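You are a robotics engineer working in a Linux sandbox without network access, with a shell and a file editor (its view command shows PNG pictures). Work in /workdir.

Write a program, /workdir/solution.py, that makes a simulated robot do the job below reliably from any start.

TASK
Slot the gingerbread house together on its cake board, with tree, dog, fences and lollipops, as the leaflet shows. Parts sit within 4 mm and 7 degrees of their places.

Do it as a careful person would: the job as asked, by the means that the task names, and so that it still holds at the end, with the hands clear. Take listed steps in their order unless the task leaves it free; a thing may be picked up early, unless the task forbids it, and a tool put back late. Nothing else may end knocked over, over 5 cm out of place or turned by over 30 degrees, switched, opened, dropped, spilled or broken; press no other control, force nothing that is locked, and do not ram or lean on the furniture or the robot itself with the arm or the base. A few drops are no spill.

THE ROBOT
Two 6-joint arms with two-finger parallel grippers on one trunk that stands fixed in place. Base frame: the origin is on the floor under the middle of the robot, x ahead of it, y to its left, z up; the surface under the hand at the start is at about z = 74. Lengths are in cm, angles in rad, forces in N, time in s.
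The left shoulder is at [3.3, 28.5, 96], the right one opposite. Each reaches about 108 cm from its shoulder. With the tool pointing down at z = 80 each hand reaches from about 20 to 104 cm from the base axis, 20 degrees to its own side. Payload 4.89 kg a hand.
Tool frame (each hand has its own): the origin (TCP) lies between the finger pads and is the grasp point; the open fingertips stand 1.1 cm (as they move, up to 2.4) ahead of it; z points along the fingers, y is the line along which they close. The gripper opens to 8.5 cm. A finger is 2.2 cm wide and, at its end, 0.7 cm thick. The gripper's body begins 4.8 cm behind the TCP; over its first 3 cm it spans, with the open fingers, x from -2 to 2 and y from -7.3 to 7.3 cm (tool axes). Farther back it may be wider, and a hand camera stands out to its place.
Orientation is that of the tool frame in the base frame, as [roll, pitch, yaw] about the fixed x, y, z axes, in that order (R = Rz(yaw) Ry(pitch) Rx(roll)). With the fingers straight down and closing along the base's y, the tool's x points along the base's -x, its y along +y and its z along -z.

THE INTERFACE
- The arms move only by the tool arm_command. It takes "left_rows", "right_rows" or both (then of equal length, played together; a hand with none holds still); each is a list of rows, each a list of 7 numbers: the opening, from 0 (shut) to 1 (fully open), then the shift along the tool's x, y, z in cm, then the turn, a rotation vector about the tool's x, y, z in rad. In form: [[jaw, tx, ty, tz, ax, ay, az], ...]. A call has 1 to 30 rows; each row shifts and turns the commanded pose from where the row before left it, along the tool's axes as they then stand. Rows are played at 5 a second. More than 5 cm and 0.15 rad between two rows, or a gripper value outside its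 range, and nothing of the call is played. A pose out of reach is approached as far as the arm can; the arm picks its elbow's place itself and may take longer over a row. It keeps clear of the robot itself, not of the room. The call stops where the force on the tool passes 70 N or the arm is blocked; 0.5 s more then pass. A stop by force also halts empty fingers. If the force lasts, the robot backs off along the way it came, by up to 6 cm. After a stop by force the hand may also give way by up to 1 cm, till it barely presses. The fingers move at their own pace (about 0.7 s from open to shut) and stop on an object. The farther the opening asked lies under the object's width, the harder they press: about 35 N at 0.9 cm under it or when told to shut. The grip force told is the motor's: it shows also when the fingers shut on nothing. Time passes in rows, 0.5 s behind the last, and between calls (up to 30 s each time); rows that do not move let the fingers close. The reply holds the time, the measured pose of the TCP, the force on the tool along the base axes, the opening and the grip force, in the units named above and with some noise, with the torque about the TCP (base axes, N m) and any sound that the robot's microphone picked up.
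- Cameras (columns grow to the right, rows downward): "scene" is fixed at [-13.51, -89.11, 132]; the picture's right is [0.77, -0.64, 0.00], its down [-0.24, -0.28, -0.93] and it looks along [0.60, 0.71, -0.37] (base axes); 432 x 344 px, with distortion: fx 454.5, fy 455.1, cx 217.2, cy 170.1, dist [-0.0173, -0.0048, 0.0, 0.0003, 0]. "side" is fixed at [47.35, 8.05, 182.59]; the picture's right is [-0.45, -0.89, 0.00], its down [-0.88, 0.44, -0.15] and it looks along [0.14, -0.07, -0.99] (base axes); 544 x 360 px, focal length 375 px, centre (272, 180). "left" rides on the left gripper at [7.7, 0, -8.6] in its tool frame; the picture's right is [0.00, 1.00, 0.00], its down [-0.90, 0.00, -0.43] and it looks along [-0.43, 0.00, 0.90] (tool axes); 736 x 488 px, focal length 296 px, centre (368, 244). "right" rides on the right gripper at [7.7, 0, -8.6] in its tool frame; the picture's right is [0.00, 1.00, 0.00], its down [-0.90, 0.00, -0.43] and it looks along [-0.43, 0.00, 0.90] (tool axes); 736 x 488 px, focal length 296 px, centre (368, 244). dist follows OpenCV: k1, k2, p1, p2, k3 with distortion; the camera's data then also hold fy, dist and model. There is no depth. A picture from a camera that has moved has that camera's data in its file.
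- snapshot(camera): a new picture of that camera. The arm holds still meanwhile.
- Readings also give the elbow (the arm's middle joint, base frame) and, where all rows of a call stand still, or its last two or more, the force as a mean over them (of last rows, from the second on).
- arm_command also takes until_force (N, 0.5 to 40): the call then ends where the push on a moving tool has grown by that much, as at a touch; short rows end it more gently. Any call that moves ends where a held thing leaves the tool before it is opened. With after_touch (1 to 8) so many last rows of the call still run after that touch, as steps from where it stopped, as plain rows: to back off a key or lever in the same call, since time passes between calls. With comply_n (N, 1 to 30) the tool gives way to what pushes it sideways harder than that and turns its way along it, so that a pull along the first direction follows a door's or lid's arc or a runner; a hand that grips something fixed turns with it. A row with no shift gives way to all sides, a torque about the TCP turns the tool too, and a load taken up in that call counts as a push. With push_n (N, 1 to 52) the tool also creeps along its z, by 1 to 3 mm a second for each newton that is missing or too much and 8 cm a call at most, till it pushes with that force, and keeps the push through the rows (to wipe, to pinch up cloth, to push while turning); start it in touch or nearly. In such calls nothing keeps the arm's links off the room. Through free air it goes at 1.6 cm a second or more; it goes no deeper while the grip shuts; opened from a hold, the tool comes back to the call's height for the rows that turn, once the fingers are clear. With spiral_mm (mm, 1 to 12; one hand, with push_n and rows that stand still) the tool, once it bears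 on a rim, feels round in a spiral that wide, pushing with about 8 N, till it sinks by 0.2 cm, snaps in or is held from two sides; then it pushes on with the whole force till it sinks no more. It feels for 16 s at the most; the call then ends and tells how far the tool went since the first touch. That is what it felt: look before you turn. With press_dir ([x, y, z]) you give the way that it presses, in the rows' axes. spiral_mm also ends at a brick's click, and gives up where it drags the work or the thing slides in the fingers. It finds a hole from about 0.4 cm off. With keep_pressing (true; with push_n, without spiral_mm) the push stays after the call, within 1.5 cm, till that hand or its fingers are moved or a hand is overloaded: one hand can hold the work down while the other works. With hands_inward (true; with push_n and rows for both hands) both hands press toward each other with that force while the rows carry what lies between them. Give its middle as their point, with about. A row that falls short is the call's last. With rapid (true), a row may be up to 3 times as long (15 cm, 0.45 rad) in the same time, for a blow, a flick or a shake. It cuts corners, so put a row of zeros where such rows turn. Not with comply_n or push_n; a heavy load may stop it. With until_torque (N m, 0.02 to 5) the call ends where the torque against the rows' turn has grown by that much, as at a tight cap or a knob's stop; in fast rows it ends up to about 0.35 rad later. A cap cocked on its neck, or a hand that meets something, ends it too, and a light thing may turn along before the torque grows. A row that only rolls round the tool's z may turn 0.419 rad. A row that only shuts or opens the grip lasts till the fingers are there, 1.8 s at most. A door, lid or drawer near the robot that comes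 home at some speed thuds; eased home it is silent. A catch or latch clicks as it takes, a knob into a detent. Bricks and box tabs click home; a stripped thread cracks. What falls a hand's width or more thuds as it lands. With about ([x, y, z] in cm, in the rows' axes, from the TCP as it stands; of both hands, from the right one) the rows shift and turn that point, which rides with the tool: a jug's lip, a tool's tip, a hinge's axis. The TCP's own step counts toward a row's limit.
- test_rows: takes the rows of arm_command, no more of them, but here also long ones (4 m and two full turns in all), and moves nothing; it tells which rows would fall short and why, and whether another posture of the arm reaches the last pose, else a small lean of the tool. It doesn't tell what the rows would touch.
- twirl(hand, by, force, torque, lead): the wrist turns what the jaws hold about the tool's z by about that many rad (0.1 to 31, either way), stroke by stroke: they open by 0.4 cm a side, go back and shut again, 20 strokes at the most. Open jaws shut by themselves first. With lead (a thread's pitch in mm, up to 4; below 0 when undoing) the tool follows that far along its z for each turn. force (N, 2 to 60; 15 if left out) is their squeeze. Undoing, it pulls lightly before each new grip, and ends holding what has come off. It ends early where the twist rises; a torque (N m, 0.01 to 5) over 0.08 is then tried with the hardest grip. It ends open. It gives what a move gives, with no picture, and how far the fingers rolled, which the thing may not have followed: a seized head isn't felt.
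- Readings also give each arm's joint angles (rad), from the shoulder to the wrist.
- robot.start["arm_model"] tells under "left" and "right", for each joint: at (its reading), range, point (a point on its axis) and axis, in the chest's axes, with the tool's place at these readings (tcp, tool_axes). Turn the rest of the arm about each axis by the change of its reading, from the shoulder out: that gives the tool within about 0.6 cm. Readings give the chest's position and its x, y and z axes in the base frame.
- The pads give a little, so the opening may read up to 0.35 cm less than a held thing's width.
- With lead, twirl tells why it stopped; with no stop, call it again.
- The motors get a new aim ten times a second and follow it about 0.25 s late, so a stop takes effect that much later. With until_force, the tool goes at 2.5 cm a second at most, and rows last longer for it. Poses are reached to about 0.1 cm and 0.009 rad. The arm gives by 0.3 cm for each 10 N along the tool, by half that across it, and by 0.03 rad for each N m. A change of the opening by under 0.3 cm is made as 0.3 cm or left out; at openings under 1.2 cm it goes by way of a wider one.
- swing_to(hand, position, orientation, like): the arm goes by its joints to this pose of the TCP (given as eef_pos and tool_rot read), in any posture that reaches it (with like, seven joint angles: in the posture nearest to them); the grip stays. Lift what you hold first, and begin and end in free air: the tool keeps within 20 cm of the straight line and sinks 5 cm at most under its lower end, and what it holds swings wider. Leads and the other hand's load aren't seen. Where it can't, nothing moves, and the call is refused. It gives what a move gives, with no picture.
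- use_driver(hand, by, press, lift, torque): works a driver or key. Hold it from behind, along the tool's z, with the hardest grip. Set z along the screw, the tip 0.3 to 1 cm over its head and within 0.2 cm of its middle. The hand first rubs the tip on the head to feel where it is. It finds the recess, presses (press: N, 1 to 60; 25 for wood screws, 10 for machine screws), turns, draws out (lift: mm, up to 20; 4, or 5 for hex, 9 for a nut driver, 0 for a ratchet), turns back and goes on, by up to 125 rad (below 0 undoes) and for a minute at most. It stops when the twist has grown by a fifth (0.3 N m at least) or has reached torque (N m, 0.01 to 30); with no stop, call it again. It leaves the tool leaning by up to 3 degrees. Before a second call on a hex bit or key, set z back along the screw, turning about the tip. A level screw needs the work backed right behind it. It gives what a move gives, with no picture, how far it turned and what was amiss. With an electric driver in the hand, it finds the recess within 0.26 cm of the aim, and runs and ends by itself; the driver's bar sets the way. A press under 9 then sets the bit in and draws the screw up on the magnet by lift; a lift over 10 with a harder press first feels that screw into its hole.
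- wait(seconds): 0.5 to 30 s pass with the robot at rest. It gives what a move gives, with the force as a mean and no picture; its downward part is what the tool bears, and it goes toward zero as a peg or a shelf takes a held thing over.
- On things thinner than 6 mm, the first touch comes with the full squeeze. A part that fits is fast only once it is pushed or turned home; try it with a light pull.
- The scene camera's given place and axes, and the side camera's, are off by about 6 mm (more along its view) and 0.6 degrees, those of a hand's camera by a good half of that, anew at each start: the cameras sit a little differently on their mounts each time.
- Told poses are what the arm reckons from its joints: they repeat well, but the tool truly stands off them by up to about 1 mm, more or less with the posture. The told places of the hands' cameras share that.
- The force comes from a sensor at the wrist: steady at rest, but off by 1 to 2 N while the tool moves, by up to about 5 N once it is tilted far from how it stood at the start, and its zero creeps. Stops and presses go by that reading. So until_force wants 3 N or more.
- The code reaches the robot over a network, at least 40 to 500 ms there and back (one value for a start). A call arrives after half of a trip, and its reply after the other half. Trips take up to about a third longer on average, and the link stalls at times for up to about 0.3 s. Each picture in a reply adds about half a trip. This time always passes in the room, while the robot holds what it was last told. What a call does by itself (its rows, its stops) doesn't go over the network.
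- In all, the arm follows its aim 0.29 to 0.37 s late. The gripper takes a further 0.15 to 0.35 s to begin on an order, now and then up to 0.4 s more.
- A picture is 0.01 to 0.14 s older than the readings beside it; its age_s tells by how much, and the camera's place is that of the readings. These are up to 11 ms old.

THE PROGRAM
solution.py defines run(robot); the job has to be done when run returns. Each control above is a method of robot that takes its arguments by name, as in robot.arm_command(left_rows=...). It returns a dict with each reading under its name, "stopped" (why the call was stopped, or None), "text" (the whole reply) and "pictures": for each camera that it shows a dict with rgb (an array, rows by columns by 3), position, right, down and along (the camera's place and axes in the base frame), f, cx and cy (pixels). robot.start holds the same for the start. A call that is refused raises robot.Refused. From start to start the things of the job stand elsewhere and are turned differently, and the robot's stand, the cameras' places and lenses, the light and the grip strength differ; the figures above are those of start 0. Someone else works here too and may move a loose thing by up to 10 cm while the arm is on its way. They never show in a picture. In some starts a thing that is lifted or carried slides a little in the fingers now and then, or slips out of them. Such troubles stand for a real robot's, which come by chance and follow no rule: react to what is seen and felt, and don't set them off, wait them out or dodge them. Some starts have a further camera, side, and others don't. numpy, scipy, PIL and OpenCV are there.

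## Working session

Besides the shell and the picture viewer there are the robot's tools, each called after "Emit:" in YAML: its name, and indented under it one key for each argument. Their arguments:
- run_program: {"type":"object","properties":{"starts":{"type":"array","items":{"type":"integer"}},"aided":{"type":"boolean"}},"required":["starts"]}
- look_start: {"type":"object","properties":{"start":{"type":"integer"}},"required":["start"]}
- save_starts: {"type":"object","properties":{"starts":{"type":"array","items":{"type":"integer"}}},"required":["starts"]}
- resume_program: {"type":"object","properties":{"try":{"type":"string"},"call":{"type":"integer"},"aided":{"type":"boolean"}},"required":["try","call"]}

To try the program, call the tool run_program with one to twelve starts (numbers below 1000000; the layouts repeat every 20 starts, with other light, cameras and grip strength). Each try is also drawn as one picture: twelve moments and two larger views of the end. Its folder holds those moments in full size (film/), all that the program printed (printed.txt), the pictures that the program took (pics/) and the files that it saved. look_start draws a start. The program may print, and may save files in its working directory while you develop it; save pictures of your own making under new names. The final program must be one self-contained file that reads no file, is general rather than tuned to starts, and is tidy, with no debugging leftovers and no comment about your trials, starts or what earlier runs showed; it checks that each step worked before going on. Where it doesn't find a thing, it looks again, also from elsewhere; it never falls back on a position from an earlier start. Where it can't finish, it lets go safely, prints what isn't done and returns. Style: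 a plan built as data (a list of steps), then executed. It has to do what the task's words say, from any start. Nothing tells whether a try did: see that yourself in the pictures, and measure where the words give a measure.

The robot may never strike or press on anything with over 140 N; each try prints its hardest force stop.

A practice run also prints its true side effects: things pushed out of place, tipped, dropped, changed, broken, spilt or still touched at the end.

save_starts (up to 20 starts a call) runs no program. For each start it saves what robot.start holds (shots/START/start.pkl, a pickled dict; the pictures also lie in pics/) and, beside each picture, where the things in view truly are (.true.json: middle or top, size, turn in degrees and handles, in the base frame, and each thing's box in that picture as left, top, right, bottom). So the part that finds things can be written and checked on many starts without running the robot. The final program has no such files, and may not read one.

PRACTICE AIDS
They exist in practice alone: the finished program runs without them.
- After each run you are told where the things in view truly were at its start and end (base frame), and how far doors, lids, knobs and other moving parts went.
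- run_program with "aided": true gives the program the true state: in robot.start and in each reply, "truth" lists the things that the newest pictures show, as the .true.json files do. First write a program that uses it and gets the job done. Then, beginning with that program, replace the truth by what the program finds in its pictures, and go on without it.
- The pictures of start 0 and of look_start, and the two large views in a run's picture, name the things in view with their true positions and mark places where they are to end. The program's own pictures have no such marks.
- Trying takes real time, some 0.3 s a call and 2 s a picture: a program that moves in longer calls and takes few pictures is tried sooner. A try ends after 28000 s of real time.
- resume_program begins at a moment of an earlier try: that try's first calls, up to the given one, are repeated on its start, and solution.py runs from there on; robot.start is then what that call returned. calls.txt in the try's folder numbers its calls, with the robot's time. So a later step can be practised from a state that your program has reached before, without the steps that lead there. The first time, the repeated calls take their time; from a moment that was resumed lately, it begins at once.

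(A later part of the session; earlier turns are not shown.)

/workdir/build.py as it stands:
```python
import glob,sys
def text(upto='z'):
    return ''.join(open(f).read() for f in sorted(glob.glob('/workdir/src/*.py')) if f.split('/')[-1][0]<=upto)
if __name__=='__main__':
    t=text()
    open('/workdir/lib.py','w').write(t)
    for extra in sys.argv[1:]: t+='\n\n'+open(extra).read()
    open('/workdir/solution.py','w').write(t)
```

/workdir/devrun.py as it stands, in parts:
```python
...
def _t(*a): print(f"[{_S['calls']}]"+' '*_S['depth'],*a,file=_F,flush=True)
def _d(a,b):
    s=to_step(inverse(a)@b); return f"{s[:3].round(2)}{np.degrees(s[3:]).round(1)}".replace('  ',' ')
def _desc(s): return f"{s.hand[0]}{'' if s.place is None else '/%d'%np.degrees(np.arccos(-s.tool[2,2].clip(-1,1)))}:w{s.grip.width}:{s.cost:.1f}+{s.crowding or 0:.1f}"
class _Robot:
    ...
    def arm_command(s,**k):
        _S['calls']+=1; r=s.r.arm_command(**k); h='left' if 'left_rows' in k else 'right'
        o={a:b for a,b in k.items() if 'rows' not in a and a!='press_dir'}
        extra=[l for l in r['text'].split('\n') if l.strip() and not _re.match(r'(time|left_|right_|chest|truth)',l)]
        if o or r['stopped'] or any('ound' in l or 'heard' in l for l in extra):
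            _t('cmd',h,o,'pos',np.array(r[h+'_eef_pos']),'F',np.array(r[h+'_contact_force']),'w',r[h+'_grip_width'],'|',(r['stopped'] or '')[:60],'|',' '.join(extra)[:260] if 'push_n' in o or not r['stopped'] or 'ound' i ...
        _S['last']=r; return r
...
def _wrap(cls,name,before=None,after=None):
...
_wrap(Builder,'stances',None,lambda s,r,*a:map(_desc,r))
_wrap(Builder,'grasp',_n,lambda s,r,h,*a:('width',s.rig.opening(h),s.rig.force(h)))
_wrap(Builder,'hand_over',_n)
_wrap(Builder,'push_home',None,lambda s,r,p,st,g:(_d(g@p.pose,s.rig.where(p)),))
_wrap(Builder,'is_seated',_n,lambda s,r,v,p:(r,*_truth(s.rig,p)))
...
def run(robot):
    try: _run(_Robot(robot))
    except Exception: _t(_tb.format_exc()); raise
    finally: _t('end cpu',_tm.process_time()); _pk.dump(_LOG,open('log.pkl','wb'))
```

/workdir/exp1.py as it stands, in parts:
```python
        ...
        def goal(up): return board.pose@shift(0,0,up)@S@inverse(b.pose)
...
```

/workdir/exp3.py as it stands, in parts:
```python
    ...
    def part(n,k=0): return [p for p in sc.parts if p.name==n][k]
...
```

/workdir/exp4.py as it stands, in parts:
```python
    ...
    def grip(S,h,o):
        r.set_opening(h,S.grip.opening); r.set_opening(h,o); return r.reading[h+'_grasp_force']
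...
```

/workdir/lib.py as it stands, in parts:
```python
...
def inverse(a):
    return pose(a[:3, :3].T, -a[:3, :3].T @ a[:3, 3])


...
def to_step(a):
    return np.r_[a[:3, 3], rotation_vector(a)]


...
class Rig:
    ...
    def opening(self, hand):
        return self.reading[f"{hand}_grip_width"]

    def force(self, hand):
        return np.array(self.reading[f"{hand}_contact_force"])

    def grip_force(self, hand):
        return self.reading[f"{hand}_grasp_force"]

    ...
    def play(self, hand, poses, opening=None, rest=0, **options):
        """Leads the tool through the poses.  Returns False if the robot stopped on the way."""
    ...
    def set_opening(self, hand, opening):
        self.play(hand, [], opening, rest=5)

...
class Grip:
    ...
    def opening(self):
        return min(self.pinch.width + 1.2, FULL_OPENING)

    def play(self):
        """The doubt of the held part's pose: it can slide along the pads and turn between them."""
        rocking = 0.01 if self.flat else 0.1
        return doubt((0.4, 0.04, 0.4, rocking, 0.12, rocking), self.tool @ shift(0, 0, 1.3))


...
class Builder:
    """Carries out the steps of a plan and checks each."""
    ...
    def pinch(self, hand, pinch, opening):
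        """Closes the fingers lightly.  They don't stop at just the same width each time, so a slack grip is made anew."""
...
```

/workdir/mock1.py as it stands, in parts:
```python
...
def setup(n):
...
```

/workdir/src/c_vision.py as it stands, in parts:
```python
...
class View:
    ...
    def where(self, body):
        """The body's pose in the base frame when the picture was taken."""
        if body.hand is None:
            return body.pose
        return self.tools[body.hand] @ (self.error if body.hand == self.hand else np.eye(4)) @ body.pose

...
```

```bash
            starts, grips = [Stance(part.hand, part.grip)], [part.grip] + grips
        else:
            starts = self.stances(grips, [part.pose], self.way_out(part))
        seats = [self.scene.board.pose @ step.seat @ twist for twist in part.kind.alike]
        ends = self.stances([grip for grip in grips if grip.firm], seats, (step.entry + 1) * self.way_in(step))
        chains = [(a, b) for a in starts for b in ends if a.hand == b.hand and a.grip is b.grip]
        best = self.cheapest(part, chains, (np.inf, None))
        if best[0] > HAND_OVER_COST + min((a.cost for a in starts), default=0) + min((b.cost for b in ends), default=0):
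            starts, ends = self.roomy(part, starts), self.roomy(part, [b for b in ends if b.grip is not part.grip])
            if part.kind.loose:
                best = self.cheapest(part, self.relays(part, starts, ends), best)
            if best[1] is None or not part.kind.loose:
                best = self.cheapest(part, [(a, b) for a in starts for b in ends if a.hand != b.hand], best)
            if best[1] is None:
                middles = [grip for grip in part.kind.grips if grip.firm][::len(part.kind.grips) // 100 + 1]
                best = self.cheapest(part, [(a, Stance(other(a.hand), grip, grip.cost), b) for a in starts[:8]
                                            for b in ends[:8] if a.hand == b.hand for grip in middles], best)
        return best

    def roomy(self, part, stances):
        """The cheapest stances of each hand that have room."""
        chosen = []
        for stance in stances:
            if sum(s.hand == stance.hand for s in chosen) < 40 and self.crowding(part, stance) < np.inf:
                chosen.append(stance)
        return chosen

    def cheapest(self, part, chains, best):
        def least_cost(chain):
            return (sum(stance.cost for stance in chain) + HAND_OVER_COST * len(hand_overs(chain))
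                    + RELAY_COST * (len(chain) == 4))

        for chain in sorted(chains, key=least_cost):
            cost = least_cost(chain)
            if cost >= best[0]:
                break
            for stance in chain:
                cost += self.crowding(part, stance) if cost < best[0] else 0
            for a, b in hand_overs(chain):
                cost += grips_clash(a.grip, b.grip) if cost < best[0] else 0
            if cost < best[0] and all(self.meeting(part, a, b) is not None for a, b in hand_overs(chain)):
                best = cost, chain
        return best

    def relays(self, part, starts, ends):
        """Chains that lay the part on a bare spot of the table and take it up again in another grip."""
        def few(stances):
            ranked = sorted(stances, key=lambda stance: stance.cost + (stance.crowding or 0))
            return [stance for hand in HANDS for stance in [s for s in ranked if s.hand == hand][:8]]

        def legs(stances, place):
            pairs = [(a, b) for a in stances for b in self.stances([a.grip], [place], LIFT, [a.hand])]
            return sorted(pairs, key=lambda pair: pair[0].cost + pair[1].cost)[:3]

        starts, ends, chains = few(starts), few(ends), []
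        ups = sorted(part.kind.lying, key=lambda up: -up @ self.rig.where(part)[2, :3])[:2]
        for (point, risk), up, yaw in itertools.product(self.open_spots(part, 8), ups, YAWS[::3]):
            lying = yaw @ inverse(axes(X if abs(up[1]) > 0.5 else Y, up))
            place = arranged(part.solid, lying[None], point * (1, 1, 0))[0]
            takes = legs(ends, place)
            if takes and self.rig.hand_room(shift(LIFT) @ place, part.solid, (), [part], 1.6) > 1.5:
                chains += [(a, replace(down, cost=down.cost + risk), taken, b)
                           for a, down in legs(starts, place) for b, taken in takes]
        return chains

    def meeting(self, part, giver, taker):
        """A pose of the part at which one hand can take it from the other, low over bare table if it may be."""
        rig, grips = self.rig, {giver.hand: giver.grip, taker.hand: taker.grip}
        left, right = (grips[hand].tool for hand in HANDS)
        middle = axes(right[:3, 2] - left[:3, 2], -(left + right)[:3, 2], (left + right)[:3, 3] / 2)
        options = []
        for (point, risk), height, yaw, lean in itertools.product(self.open_spots(part, 12), (10, 15, 21, 27),
                                                                  (0, 25, -25), (0, -25)):
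            place = shift(point + height * Z) @ turn(yaw * DEG * Z) @ turn(lean * DEG * Y) @ inverse(middle)
            strains = [rig.arms[hand].strain(place @ grip.tool, place @ grip.tool @ BACK) for hand, grip in grips.items()]
            options.append((risk + 0.1 * height + sum(strains), place))
        for cost, place in sorted(options, key=lambda option: option[0])[:60]:
            if cost == np.inf:
                break
            postures = {hand: rig.arms[hand].posture(place @ grip.tool) for hand, grip in grips.items()}
            if rig.links_room("left", postures["left"], postures["right"])[0] > ROOM and all(
                    rig.arm_room(hand, postures[hand]) > 2
                    and rig.hand_room(place @ grip.tool, gripper(grip.opening), [(part.solid, inverse(grip.tool))],
                                      [part], ROOM + 0.5) > ROOM + 0.4 for hand, grip in grips.items()):
                return place
        return None

    def open_spots(self, part, count):
        """Points of the table, well apart, each with a measure of how near it is to other things or to the edge."""
        points = np.array([(x, y, TABLE) for x in range(36, 91, 3) for y in range(-45, 46, 3)], float)
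        room = np.min([body.solid.distance(carry(inverse(body.pose), points + 0.5 * Z), 12).clip(0, 12)
                       for body in self.rig.bodies if body.hand is None and body is not part], 0)
        risks = 0.2 * (12 - room) + 0.4 * np.array([max(10 - self.scene.inland(point), 0) for point in points])
        spots = []
        for k in np.argsort(risks + 0.03 * np.linalg.norm(points[:, :2] - (52, 0), axis=1)):
            if len(spots) < count and all(np.linalg.norm(points[k] - point) > 7 for point, _ in spots):
                spots.append((points[k], risks[k]))
        return spots


@functools.lru_cache(None)
def grips_clash(first, second):
    """What it costs to have one hand at each of two grips of a part."""
    if not -0.8 < first.tool[:3, 2] @ second.tool[:3, 2] < 0.6:
        return np.inf
    return tightness(min(clearance(gripper(first.opening), first.tool @ a, gripper(second.opening), second.tool @ b, 0.7)
                         for a, b in ((np.eye(4), np.eye(4)), (BACK, np.eye(4)), (np.eye(4), BACK))), 0.25)
E
python3 - <<'E'
def sub(f,a,b,n=1):
    s=open(f).read(); assert s.count(a)>=1,(f,a); open(f,'w').write(s.replace(a,b) if n==0 else s.replace(a,b,n))
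def between_(f,a,b,new):
    s=open(f).read(); i=s.index(a); j=s.index(b,i) if b else len(s); open(f,'w').write(s[:i]+new+s[j:])
f='/workdir/src/e_kit.py'
sub(f,'''    """A shape of part: its grips, the turns that leave it the same and the axis that is up when it lies."""''','''    """A shape of part: its grips, the turns that leave it the same and the axes that may be up when it lies.

    A loose part comes lying on the table.  `twists` are turns of it that pictures hardly tell apart.
    """''')
sub(f,'''    twists: tuple = (np.eye(4),)
''','''    twists: tuple = (np.eye(4),)
    loose: bool = False
''')
sub(f,'(0, 30), Z)], lying=(Z,))','(0, 30), Z)],\n    lying=(Z,), loose=True)')
sub(f,'lying=tuple(roll[:3, 2] for roll in ROLLS))','lying=tuple(roll[:3, 2] for roll in ROLLS), loose=True)')
sub(f,'for angle in (0, 30, -30, 90)))','for angle in (0, 30, -30, 90)), loose=True)')
f='/workdir/src/f_scene.py'
sub(f,'''        if part.kind is STICK_KIND and abs(fitted[2, 1]) < 0.15:
            ups = [unit(fitted[2, :3] * (1, 0, 1))]''','''        if part.kind is STICK_KIND:
            ups = [unit(fitted[2, :3] * (1, 0, 1))] if abs(fitted[2, 1]) < 0.15 else []''')
f='/workdir/src/h_builder.py'
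sub(f,'''SEATED = 0.12
TOLERANCE = (0.3, 5.5 * DEG)
''','''TOUCH = 1.6
STRIDE = 0.3
TOLERANCE = (0.3, 5.5 * DEG)
ACROSS = [(0, y) for y in (0, 0.05, -0.05, 0.1, -0.1, 0.025, -0.025, 0.15, -0.15, 0.075, -0.075)]
AROUND = [(0, 0)] + [(r * np.cos(a), r * np.sin(a)) for r in (0.12, 0.25) for a in np.arange(5) * 0.8 * np.pi + 5 * r]
''')
between_(f,'    def carry_out','    def part_for','''    def carry_out(self, step):
        for _ in range(ATTEMPTS):
            try:
                part = self.part_for(step)
                if part.hand is None:
                    self.pick_up(part, step)
                self.deliver(part, step)
                if part.step:
                    return self.check(part)
            except Trouble as trouble:
                print(f"{step.part}: {trouble}")
                self.recover(trouble)
        raise Trouble(f"the {step.part} can't be set in")

''')
between_(f,'    # gripping','    # checking','''    @contextlib.contextmanager
    def trying(self, stance):
        """If what is done at a stance fails, others are preferred from then on."""
        try:
            yield
        except Trouble:
            self.planner.failures.append(stance)
            raise

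    # gripping

    def holds(self, part):
        """Whether a part is in the fingers: by their force or, where that is too small to tell, by sight."""
        rig = self.rig
        return rig.grip_force(part.hand) > 1.5 or self.scene.shows(rig.view(part.hand), part)

    def pinch(self, hand, pinch, opening):
        """Closes the fingers lightly.  They don't stop at just the same width each time, so a slack grip is made anew."""
        rig = self.rig
        idle = min(rig.grip_force(hand), 0.6)
        for attempt in range(8):
            rig.set_opening(hand, pinch.width - pinch.under)
            if rig.grip_force(hand) - idle > pinch.force * (1 - 0.06 * attempt):
                return True
            rig.set_opening(hand, opening)
        return False

    def grasp(self, hand, part, grip, goal, opening):
        """Feels its way to a grip from just behind it and closes the fingers; backs off again if that goes wrong."""
        rig, start = self.rig, self.rig.aim[hand]
        if not rig.line(hand, goal, 0.5, rest=2, until_force=4):
            short = gap(rig.tool(hand), goal)[0]
            rig.line(hand, start if short > 0.35 else rig.tool(hand) @ shift(0, 0, -0.15), 1.0)
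            if short > 0.35:
                raise Trouble(f"the {hand} hand met something on its way to the {part.name}")
        if not self.pinch(hand, grip.pinch, opening):
            self.let_go(hand, opening)
            raise Trouble(f"the {hand} hand didn't get hold of the {part.name}")

    def let_go(self, hand, opening):
        rig = self.rig
        rig.set_opening(hand, opening)
        rig.line(hand, rig.aim[hand] @ BACK, 0.8)

    def pick_up(self, part, step):
        rig, scene = self.rig, self.scene
        scene.locate(part)
        stance = self.stances(part, step)[0]
        hand, grip = stance.hand, stance.grip
        with self.trying(stance):
            rig.make_way(hand, [stance.tool, shift(stance.lift) @ stance.tool], stance.opening)
            rig.travel(hand, stance.tool @ BACK, stance.opening)
            if scene.has_moved([rig.view(hand)], part):
                raise Trouble(f"the {part.name} isn't where it was")
            self.grasp(hand, part, grip, stance.tool, stance.opening)
            part.hand, part.grip, part.pose, part.rack = hand, grip, inverse(grip.tool), None
            if not rig.line(hand, shift(stance.lift) @ rig.aim[hand], 0.6, rest=2) or not self.holds(part):
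                raise Trouble(f"the {part.name} didn't come up")

    def hand_over(self, part, giver, taker):
        rig, scene = self.rig, self.scene
        rig.travel(giver.hand, self.planner.meeting(part, giver, taker) @ giver.grip.tool)
        scene.gauge([rig.view(giver.hand)] + scene.looks_at(part, 2), part)
        if grips_clash(part.grip, taker.grip) == np.inf:
            raise Trouble(f"the {part.name} has slid in the fingers")
        rig.travel(taker.hand, rig.where(part) @ taker.grip.tool @ BACK, taker.grip.opening)
        self.grasp(taker.hand, part, taker.grip, rig.where(part) @ taker.grip.tool, taker.grip.opening)
        given = part.grip
        part.hand, part.grip, part.pose = taker.hand, taker.grip, inverse(taker.grip.tool)
        self.let_go(giver.hand, given.opening)
        rig.park(giver.hand)
        if not self.holds(part):
            raise Trouble(f"the {part.name} was lost between the hands")

    # setting down and setting in

    def deliver(self, part, step):
        """Takes a held part to its seat, by way of the other hand if need be, or lays it down for another grip."""
        for _ in range(6):
            chain = self.stances(part, step)
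            if chain[0].hand != chain[1].hand:
                self.hand_over(part, *chain[:2])
                continue
            with self.trying(chain[1]):
                if self.lay_down(part, chain[1]) if len(chain) == 4 else self.set_in(part, step, chain[1]):
                    return
        raise Trouble(f"the {part.name} doesn't stay still in the fingers")

    def lay_down(self, part, stance):
        """Lays a held part on the table.  Returns False if it sits otherwise in the fingers than was thought."""
        rig, hand = self.rig, part.hand
        rig.travel(hand, shift(stance.lift) @ stance.tool)
        self.scene.gauge(self.scene.looks_at(part, 2) + [rig.view(hand)], part)
        if max(np.divide(gap(part.grip.tool, stance.grip.tool), (1, 10 * DEG))) > 1:
            return False
        rig.make_way(hand, [stance.tool, stance.tool @ BACK], stance.opening)
        rig.line(hand, shift(0.08 * Z) @ stance.place @ part.grip.tool, 0.4, rest=2, until_force=3)
        part.pose, part.hand, part.grip = stance.place, None, None
        self.let_go(hand, stance.opening)
        return True

    def set_in(self, part, step, stance):
        """Sets a held part in its seat.  Returns False if it sits otherwise in the fingers than was thought."""
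        rig, scene, hand = self.rig, self.scene, part.hand
        seat, way = inverse(scene.board.pose) @ stance.place, self.planner.way_in(step)
        below = carry(stance.place, part.solid.middle * (1, 1, 0))
        rig.travel(hand, shift(stance.lift) @ stance.tool, ways=[way])
        scene.gauge(scene.looks_at(part, 2, also=below) + [rig.view(hand)], part, board=True)
        goal = scene.board.pose @ seat @ part.grip.tool
        if max(np.divide(gap(goal, stance.tool), (0.5, 4 * DEG))) > 1:
            return False
        rig.make_way(hand, [goal, goal @ BACK], stance.opening)
        try:
            self.lower(part, step, goal)
            scene.gauge(scene.looks_at(part, 1) + [rig.view(hand)], part)
            miss = rig.where(part)[:3, 3] - (scene.board.pose @ seat)[:3, 3]
            if miss @ way > 0.5 * min(step.entry, 1.4) or np.linalg.norm(np.cross(miss, way)) > 0.4:
                raise Trouble(f"the {part.name} hasn't gone home")
        except Trouble:
            rise = step.entry + 1 - (rig.aim[hand] - goal)[:3, 3] @ way
            rig.make_way(hand, [shift(rise * way) @ rig.aim[hand]], stance.opening)
            rig.line(hand, shift(rise * way) @ rig.aim[hand], 0.5, rest=2)
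            raise
        rig.make_way(hand, [goal @ BACK], stance.opening)
        part.hand, part.grip, part.pose, part.step = None, None, scene.board.pose @ seat, step
        self.let_go(hand, stance.opening)
        return True

    def lower(self, part, step, goal):
        """Lowers a part into its seat in short strides, and where it meets something tries a little to the side.

        The grip is so light that a part would slide in it before a moving hand felt the push; so the hand feels at rest.
        """
        rig, hand, way = self.rig, part.hand, self.planner.way_in(step)
        foot = carry(part.pose, part.solid.skin[part.solid.skin[:, 2] < 1])
        sideways = (goal @ part.pose)[:3, :2]
        level, zero = step.entry + 0.15, None
        for offset in ACROSS if step.entry == SLOT_DEPTH and not part.kind.loose else AROUND:
            order = rig.home_in(hand, shift(level * way + sideways @ offset) @ goal, way, foot)
            zero, top = rig.force(hand) if zero is None else zero, level
            while level > -0.2:
                rig.line(hand, shift((level - STRIDE - top) * way) @ order, 0.2, rest=4)
                if (rig.force(hand) - zero) @ way > TOUCH:
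                    break
                level -= STRIDE
            if level < STRIDE + 0.05:
                return
            level += 0.1 * (level < step.entry)
        raise Trouble(f"the {part.name} doesn't go in")

''')
sub(f,'''        distance = np.linalg.norm(part.middle - carry(seat, part.solid.middle))
        angle = gap(part.pose, seat)[1]
''','''        distance, angle = gap(part.pose, seat)
''')
sub(f,'if not self.holds(part.hand, part.grip):','if not self.holds(part):')
sub(f,'hand, part.pose, part.hand, part.grip = part.hand, rig.where(part), None, None','part.pose, part.hand, part.grip = rig.where(part), None, None')
sub(f,'''        for point, _ in sorted(self.planner.open_spots(part), key=lambda spot: spot[1]):
            with contextlib.suppress(Trouble):
                rig.travel(hand, shift(point + 5 * Z) @ DOWN)''','''        for point, _ in self.planner.open_spots(part, 12):
            with contextlib.suppress(Trouble):
                rig.travel(hand, shift(point + 16 * Z) @ DOWN)''')
sub(f,'self.let_go(hand, grip)\n','self.let_go(hand, grip.opening)\n')
E
python3 build.py && cat mock0.py mock1.py
```

```text
import pickle,glob,json,copy,sys
from lib import *
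def truth_of(s):
    T={}
    for f in sorted(glob.glob(f'/workdir/shots/{s}/pics/*.true.json')):
        j=json.load(open(f))
        for t in (j if isinstance(j,list) else j['things']): T.setdefault((t['name'],tuple(t['centre'])),t)
    return list(T.values())
def rpy(R): return [np.arctan2(R[2,1],R[2,2]),-np.arcsin(np.clip(R[2,0],-1,1)),np.arctan2(R[1,0],R[0,0])]
class Mock:
    class Refused(Exception): pass
    def __init__(s,n):
        s.start=pickle.load(open(f'/workdir/shots/{n}/start.pkl','rb')); s.start['truth']=truth_of(n)
        s.r={k:v for k,v in s.start.items() if k not in('pictures','arm_model')}
        s.T={h:from_reading(s.r[h+'_eef_pos'],s.r[h+'_tool_rot']) for h in HANDS}
        s.M={h:inverse(s.T[h])@Rig._camera(s.start['pictures'][h]) for h in HANDS}; s.calls=0; s.pics=0
    def reading(s,stopped=None):
        for h in HANDS: s.r[h+'_eef_pos']=list(s.T[h][:3,3]); s.r[h+'_tool_rot']=rpy(s.T[h])
        s.r['stopped']=stopped; return dict(s.r)
    def arm_command(s,left_rows=(),right_rows=(),**o):
        s.calls+=1
        for h,rows in(('left',left_rows),('right',right_rows)):
            assert len(rows)<=30
            for w in rows:
                assert 0<=w[0]<=1 and np.linalg.norm(w[1:4])<=5 and np.linalg.norm(w[4:])<=.15
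                s.T[h]=s.T[h]@from_step(np.array(w[1:])); s.r[h+'_grip_width']=w[0]*8.5; s.r['time']+=.2
        return s.reading()
    def snapshot(s,camera):
        s.pics+=1; p=dict(s.start['pictures'][camera]); C=s.T[camera]@s.M[camera]
        p.update(position=C[:3,3],right=C[:3,0],down=C[:3,1],along=C[:3,2]); return {'pictures':{camera:p}}
import sys,time,lib
from mock0 import *
from dv import truth_bodies
def setup(n):
    robot=Mock(n); T=robot.start['truth']
    def survey(s):
        B=truth_bodies(T); s.board.pose=B['cake board'].pose; s.racks[0].pose=B['garden rack'].pose; s.racks[1].pose=B['house rack'].pose
        s.leaflet.pose=B['leaflet'].pose if 'leaflet' in B else shift(max(96,s.board.pose[0,3]+31),s.board.pose[1,3],74)@turn(np.pi*0*Z)@shift(-9.65,0,0)
        s.table=cv2.convexHull(np.float32([(40,-62),(40,62),(125,62),(125,-62)]))
        roofs=[B['roof panel'].pose,B["roof panel'"].pose]
        s.rig.bodies=[s.board,s.leaflet]+s.racks
        for p in s.parts:
            if p.rack: p.pose=p.rack.pose@p.slot
            elif 'roof' in p.name: p.pose=roofs.pop()
            s.rig.bodies+=[p]*(p.pose is not None)
        for p in s.parts:
            if p.pose is None:
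                t=[t for t in T if t['name']==p.name][0]; best=[]
                for yaw in (0,180,90,270):
                    for sg in (1,-1):
                        if 'stick' in p.name:
                            if yaw%180: continue
                            P=shift(t['centre'])@turn((t['yaw']+yaw)*DEG*Z)@turn(sg*t['tilt']*DEG*X)
                        else:
                            if yaw%180: continue
                            P=shift(t['centre'])@turn((t['yaw']+yaw)*DEG*Z)@turn(sg*t['tilt']*DEG*X)@shift(0,0,-3.7)
                        best.append((min(min(clearance(p.solid,P,b.solid,b.pose,.0) for b in s.rig.bodies),carry(P,p.solid.skin)[:,2].min()-74),len(best),P))
                p.pose=max(best)[2]; s.rig.bodies.append(p)
    Scene.survey=survey
    Scene.choose=lambda *a,**k:True
    Scene.has_moved=lambda *a,**k:False
    Scene.adjust=lambda *a,**k:Match(100,100)
    Scene.gauge=lambda *a,**k:None
    Builder.holds=lambda *a:True
    return robot
def desc(s): return f"{s.hand[0]}{'' if s.place is None else '/%d'%np.degrees(np.arccos(-s.tool[2,2].clip(-1,1)))}:{s.cost:.1f}+{s.crowding or 0:.1f}"
old=Builder.stances
def stances(s,part,step):
    c=old(s,part,step)
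    if not part.hand: print(f' {part.name[:6]}[',' '.join(map(desc,c)),']',end='',sep='')
    return c
Builder.stances=stances
if __name__=='__main__':
    for n in map(int,sys.argv[1:]):
        t=time.time(); robot=setup(n); print('START',n); run(robot); print(f'calls {robot.calls} pics {robot.pics} sim {robot.r["time"]:.0f} cpu {time.time()-t:.0f}',flush=True)
```

```bash
cd /workdir && python3 - <<'E'
def sub(f,a,b):
    s=open(f).read(); assert a in s,(f,a); open(f,'w').write(s.replace(a,b,1))
sub('mock1.py',"    Builder.holds=lambda *a:True\n","    Builder.holds=lambda *a:True\n    Builder.pinch=lambda s,h,p,o:s.rig.set_opening(h,p.width) or True\n")
sub('mock1.py',"if not part.hand: print(f' {part.name[:6]}[',' '.join(map(desc,c)),']',end='',sep='')","if not part.hand and (len(c)>2 or c[0].hand!=c[1].hand or sum(x.cost+(x.crowding or 0) for x in c)>3.5): print(f' {part.name[:6]}[',' '.join(map(desc,c)),']',end='',sep='')")
sub('mock1.py',"t=time.time(); robot=setup(n); print('START',n); run(robot)","t=time.time(); robot=setup(n); lib.ATTEMPTS=4; print('START',n,end=''); run(robot)")
sub('devrun.py',":w{s.grip.width}:",":w{s.grip.pinch.width}:")
sub('devrun.py',"_wrap(Builder,'grasp',_n,lambda s,r,h,*a:('width',s.rig.opening(h),s.rig.force(h)))","_wrap(Builder,'grasp',_n,lambda s,r,h,*a:('width',s.rig.opening(h),'grip',s.rig.grip_force(h),s.rig.force(h)))\n_wrap(Builder,'lay_down',_n,lambda s,r,*a:(r,)); _wrap(Builder,'set_in',_n,lambda s,r,*a:(r,))")
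sub('devrun.py',"_wrap(Builder,'push_home',None,lambda s,r,p,st,g:(_d(g@p.pose,s.rig.where(p)),))","""_oldlower=Builder.lower
def _lower(s,part,step,goal):
    rig=s.rig; seat=goal@part.pose; notes=[]; play=rig.play; hand=part.hand; f0=rig.force(hand)
    def spy(h,poses,*a,**k):
        r=play(h,poses,*a,**k)
        if k.get('rest'):
            st=to_step(inverse(seat)@rig.where(part)); f=(rig.force(h)-f0)@seat[:3,:3]
            notes.append(f"    {st[0]:5.2f} {st[1]:5.2f} {st[2]:5.2f} rot {np.degrees(st[3:]).round(2)} F {f.round(1)} g {rig.grip_force(h)}")
        return r
    rig.play=spy; _t('lower',part.name)
    try: return _oldlower(s,part,step,goal)
    finally: del rig.play; print('\\n'.join(notes),file=_F,flush=True)
Builder.lower=_lower""")
sub('devrun.py',"        if o or r['stopped'] or","        if r['stopped'] or")
E
python3 build.py devrun.py && timeout 500 python3 mock1.py 0 2>&1 | cut -c1-400
```

```text
START 0 pepper[r/29:1.7+2.0 r/14:1.6+1.4] red lo[r/36:1.1+1.9 r/54:2.2+0.0] yellow[r/14:0.9+1.2 r/66:3.6+0.0]The gingerbread house is finished.
calls 482 pics 142 sim 1094 cpu 97
```

Emit:
run_program:
  starts: [0,5]
  aided: true

```text
start 0: the program ran to its end; ended at 2164 s after 884 calls; force stops 0; side effects: none; picture: runs/018_start0/film.png
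truly, at the start (base frame, cm): cake board middle [63.7, 10.2, 75.3], turned 9.0 degrees; window gable middle [82.9, 36.2, 81.1], turned -101.0 degrees; door gable middle [78.0, 37.2, 81.1], turned -101.0 degrees; gingerbread wall middle [68.2, 39.0, 78.0], turned -101.0 degrees; gingerbread wall middle [73.1, 38.1, 78.0], turned -101.0 degrees; roof panel middle [50.4, 34.9, 75.3], turned -167.0 degrees; roof panel middle [51.8, -26.2, 75.3], turned 152.0 degrees; peppermint stick middle [69.6, -30.9, 74.7], turned -101.0 degrees; forked tree half middle [74.5, -16.6, 78.7], turned -90.0 degrees; pointed tree half middle [74.5, -24.4, 79.2], turned -90.0 degrees; gingerbread dog middle [70.5, -20.3, 77.8], turned -90.0 degrees; gingerbread fence middle [66.5, -16.6, 76.7], turned -90.0 degrees; gingerbread fence middle [66.5, -24.4, 76.7], turned -90.0 degrees; red lollipop middle [86.7, -20.6, 74.5], turned 9.0 degrees; yellow lollipop middle [73.9, -8.4, 75.0], turned 42.0 degrees; biscuit rack middle [70.5, -20.5, 75.0], turned -90.0 degrees
truly, at the end (base frame, cm): cake board middle [63.7, 10.2, 75.3], turned 9.0 degrees; window gable middle [68.6, 17.8, 81.8], turned -171.0 degrees; door gable middle [69.8, 9.9, 81.8], turned -171.0 degrees; gingerbread wall middle [63.7, 13.0, 80.1], turned 99.0 degrees; gingerbread wall middle [74.7, 14.8, 80.1], turned 99.0 degrees; roof panel middle [73.5, 14.7, 86.9], turned 9.0 degrees; roof panel middle [64.9, 13.2, 86.9], turned 9.0 degrees; peppermint stick middle [69.2, 13.8, 89.3], turned -171.0 degrees; forked tree half middle [52.6, 13.7, 79.4], turned -171.0 degrees; pointed tree half middle [52.6, 13.7, 81.3], turned -81.0 degrees; gingerbread dog middle [56.5, 6.8, 78.6], turned 9.0 degrees; gingerbread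 fence middle [60.1, 1.2, 77.5], turned 9.0 degrees; gingerbread fence middle [53.4, 0.2, 77.5], turned -171.0 degrees; red lollipop middle [64.1, 5.5, 77.1], turned 47.0 degrees; yellow lollipop middle [73.9, -8.4, 75.0], turned 42.0 degrees; biscuit rack middle [75.5, 37.6, 75.0], turned -101.0 degrees
roof panel: the roof panel hasn't gone home
red lollipop: no grip takes the red lollipop to its seat
red lollipop: the red lollipop hasn't gone home
red lollipop: the red lollipop can't be made out in the fingers
the red lollipop has left the fingers
red lollipop: no grip takes the red lollipop to its seat
red lollipop: no grip takes the red lollipop to its seat
red lollipop: no grip takes the red lollipop to its seat
red lollipop: no grip takes the red lollipop to its seat
red lollipop: no grip takes the red lollipop to its seat
Stopping: the red lollipop can't be set in
Not done: red lollipop, yellow lollipop

start 5: the program ran to its end; ended at 1888 s after 747 calls; force stops 0; side effects: none; picture: runs/018_start5/film.png
truly, at the start (base frame, cm): cake board middle [63.6, 2.4, 75.3], turned 176.0 degrees; window gable middle [77.7, 27.3, 81.1], turned -91.0 degrees; door gable middle [72.7, 27.4, 81.1], turned -91.0 degrees; gingerbread wall middle [62.7, 27.5, 78.0], turned -91.0 degrees; gingerbread wall middle [67.7, 27.4, 78.0], turned -91.0 degrees; roof panel middle [47.8, 26.7, 75.3], turned -58.0 degrees; roof panel middle [44.6, -32.8, 75.3], turned -156.0 degrees; peppermint stick middle [79.6, -21.8, 74.7], turned -5.0 degrees; forked tree half middle [69.5, -21.6, 78.7], turned -90.0 degrees; pointed tree half middle [69.5, -29.4, 79.2], turned -90.0 degrees; gingerbread dog middle [65.5, -25.3, 77.8], turned -90.0 degrees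; gingerbread fence middle [61.5, -21.6, 76.7], turned -90.0 degrees; gingerbread fence middle [61.5, -29.4, 76.7], turned -90.0 degrees; red lollipop middle [44.6, -16.0, 74.5], turned 9.0 degrees; yellow lollipop middle [54.2, -29.5, 74.5], turned -14.0 degrees; biscuit rack middle [70.2, 27.4, 75.0], turned -91.0 degrees
truly, at the end (base frame, cm): cake board middle [63.6, 2.4, 75.3], turned 176.0 degrees; window gable middle [57.0, -3.8, 81.8], turned -4.0 degrees; door gable middle [57.6, 4.1, 81.8], turned -4.0 degrees; gingerbread wall middle [63.0, -0.3, 80.1], turned -95.0 degrees; gingerbread wall middle [51.8, 0.5, 80.1], turned -95.0 degrees; roof panel middle [53.0, 0.5, 86.9], turned -4.0 degrees; roof panel middle [61.7, -0.2, 86.9], turned 176.0 degrees; peppermint stick middle [79.6, -21.8, 74.7], turned -5.0 degrees; forked tree half middle [69.5, -21.6, 78.7], turned -90.0 degrees; pointed tree half middle [69.5, -29.4, 79.2], turned -90.0 degrees; gingerbread dog middle [65.5, -25.3, 77.8], turned -90.0 degrees; gingerbread fence middle [61.5, -21.6, 76.7], turned -90.0 degrees; gingerbread fence middle [61.5, -29.4, 76.7], turned -90.0 degrees; red lollipop middle [44.6, -16.0, 74.5], turned 9.0 degrees; yellow lollipop middle [54.2, -29.5, 74.5], turned -14.0 degrees; biscuit rack middle [65.5, -25.5, 75.0], turned -90.0 degrees
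peppermint stick: the peppermint stick wasn't found
peppermint stick: the peppermint stick wasn't found
peppermint stick: the peppermint stick wasn't found
peppermint stick: the peppermint stick wasn't found
peppermint stick: the peppermint stick wasn't found
peppermint stick: the peppermint stick wasn't found
peppermint stick: the peppermint stick wasn't found
peppermint stick: the peppermint stick wasn't found
Stopping: the peppermint stick can't be set in
Not done: peppermint stick, forked tree half, pointed tree half, dog, fence, fence, red lollipop, yellow lollipop
```

```bash
cd /workdir && ls && wc -l src/*.py && ls runs | tail -8 && wc -l runs/018_start0/trace.txt runs/018_start5/trace.txt && cat runs/018_start0/printed.txt | tail -30
```

```text
base.py
build.py
dev.py
devrun.py
dv.py
exp1.py
exp2.py
exp3.py
exp4.py
lib.py
m0.txt
m1.txt
mock0.py
mock1.py
mont.py
pics
runs
shots
solution.py
src
start0
summ.py
summ2.py
t1.py
t10.py
t11.py
t12.py
t13.py
t14.py
t15.py
t16.py
t2.py
t3.py
t4.py
t5.py
t6.py
t7.py
t8.py
t9.py
tones.pkl
   278 src/a_geometry.py
   113 src/b_models.py
   370 src/c_vision.py
   383 src/d_motion.py
   156 src/e_kit.py
   332 src/f_scene.py
   210 src/g_planner.py
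   285 src/h_builder.py
    41 src/i_plan.py
  2168 total
015_start2
015_start4
016_start4
016_start5
017_start5
017_start8
018_start0
018_start5
  1139 runs/018_start0/trace.txt
  1190 runs/018_start5/trace.txt
  2329 total
roof panel: the roof panel hasn't gone home
red lollipop: no grip takes the red lollipop to its seat
red lollipop: the red lollipop hasn't gone home
red lollipop: the red lollipop can't be made out in the fingers
the red lollipop has left the fingers
red lollipop: no grip takes the red lollipop to its seat
red lollipop: no grip takes the red lollipop to its seat
red lollipop: no grip takes the red lollipop to its seat
red lollipop: no grip takes the red lollipop to its seat
red lollipop: no grip takes the red lollipop to its seat
Stopping: the red lollipop can't be set in
Not done: red lollipop, yellow lollipop
```

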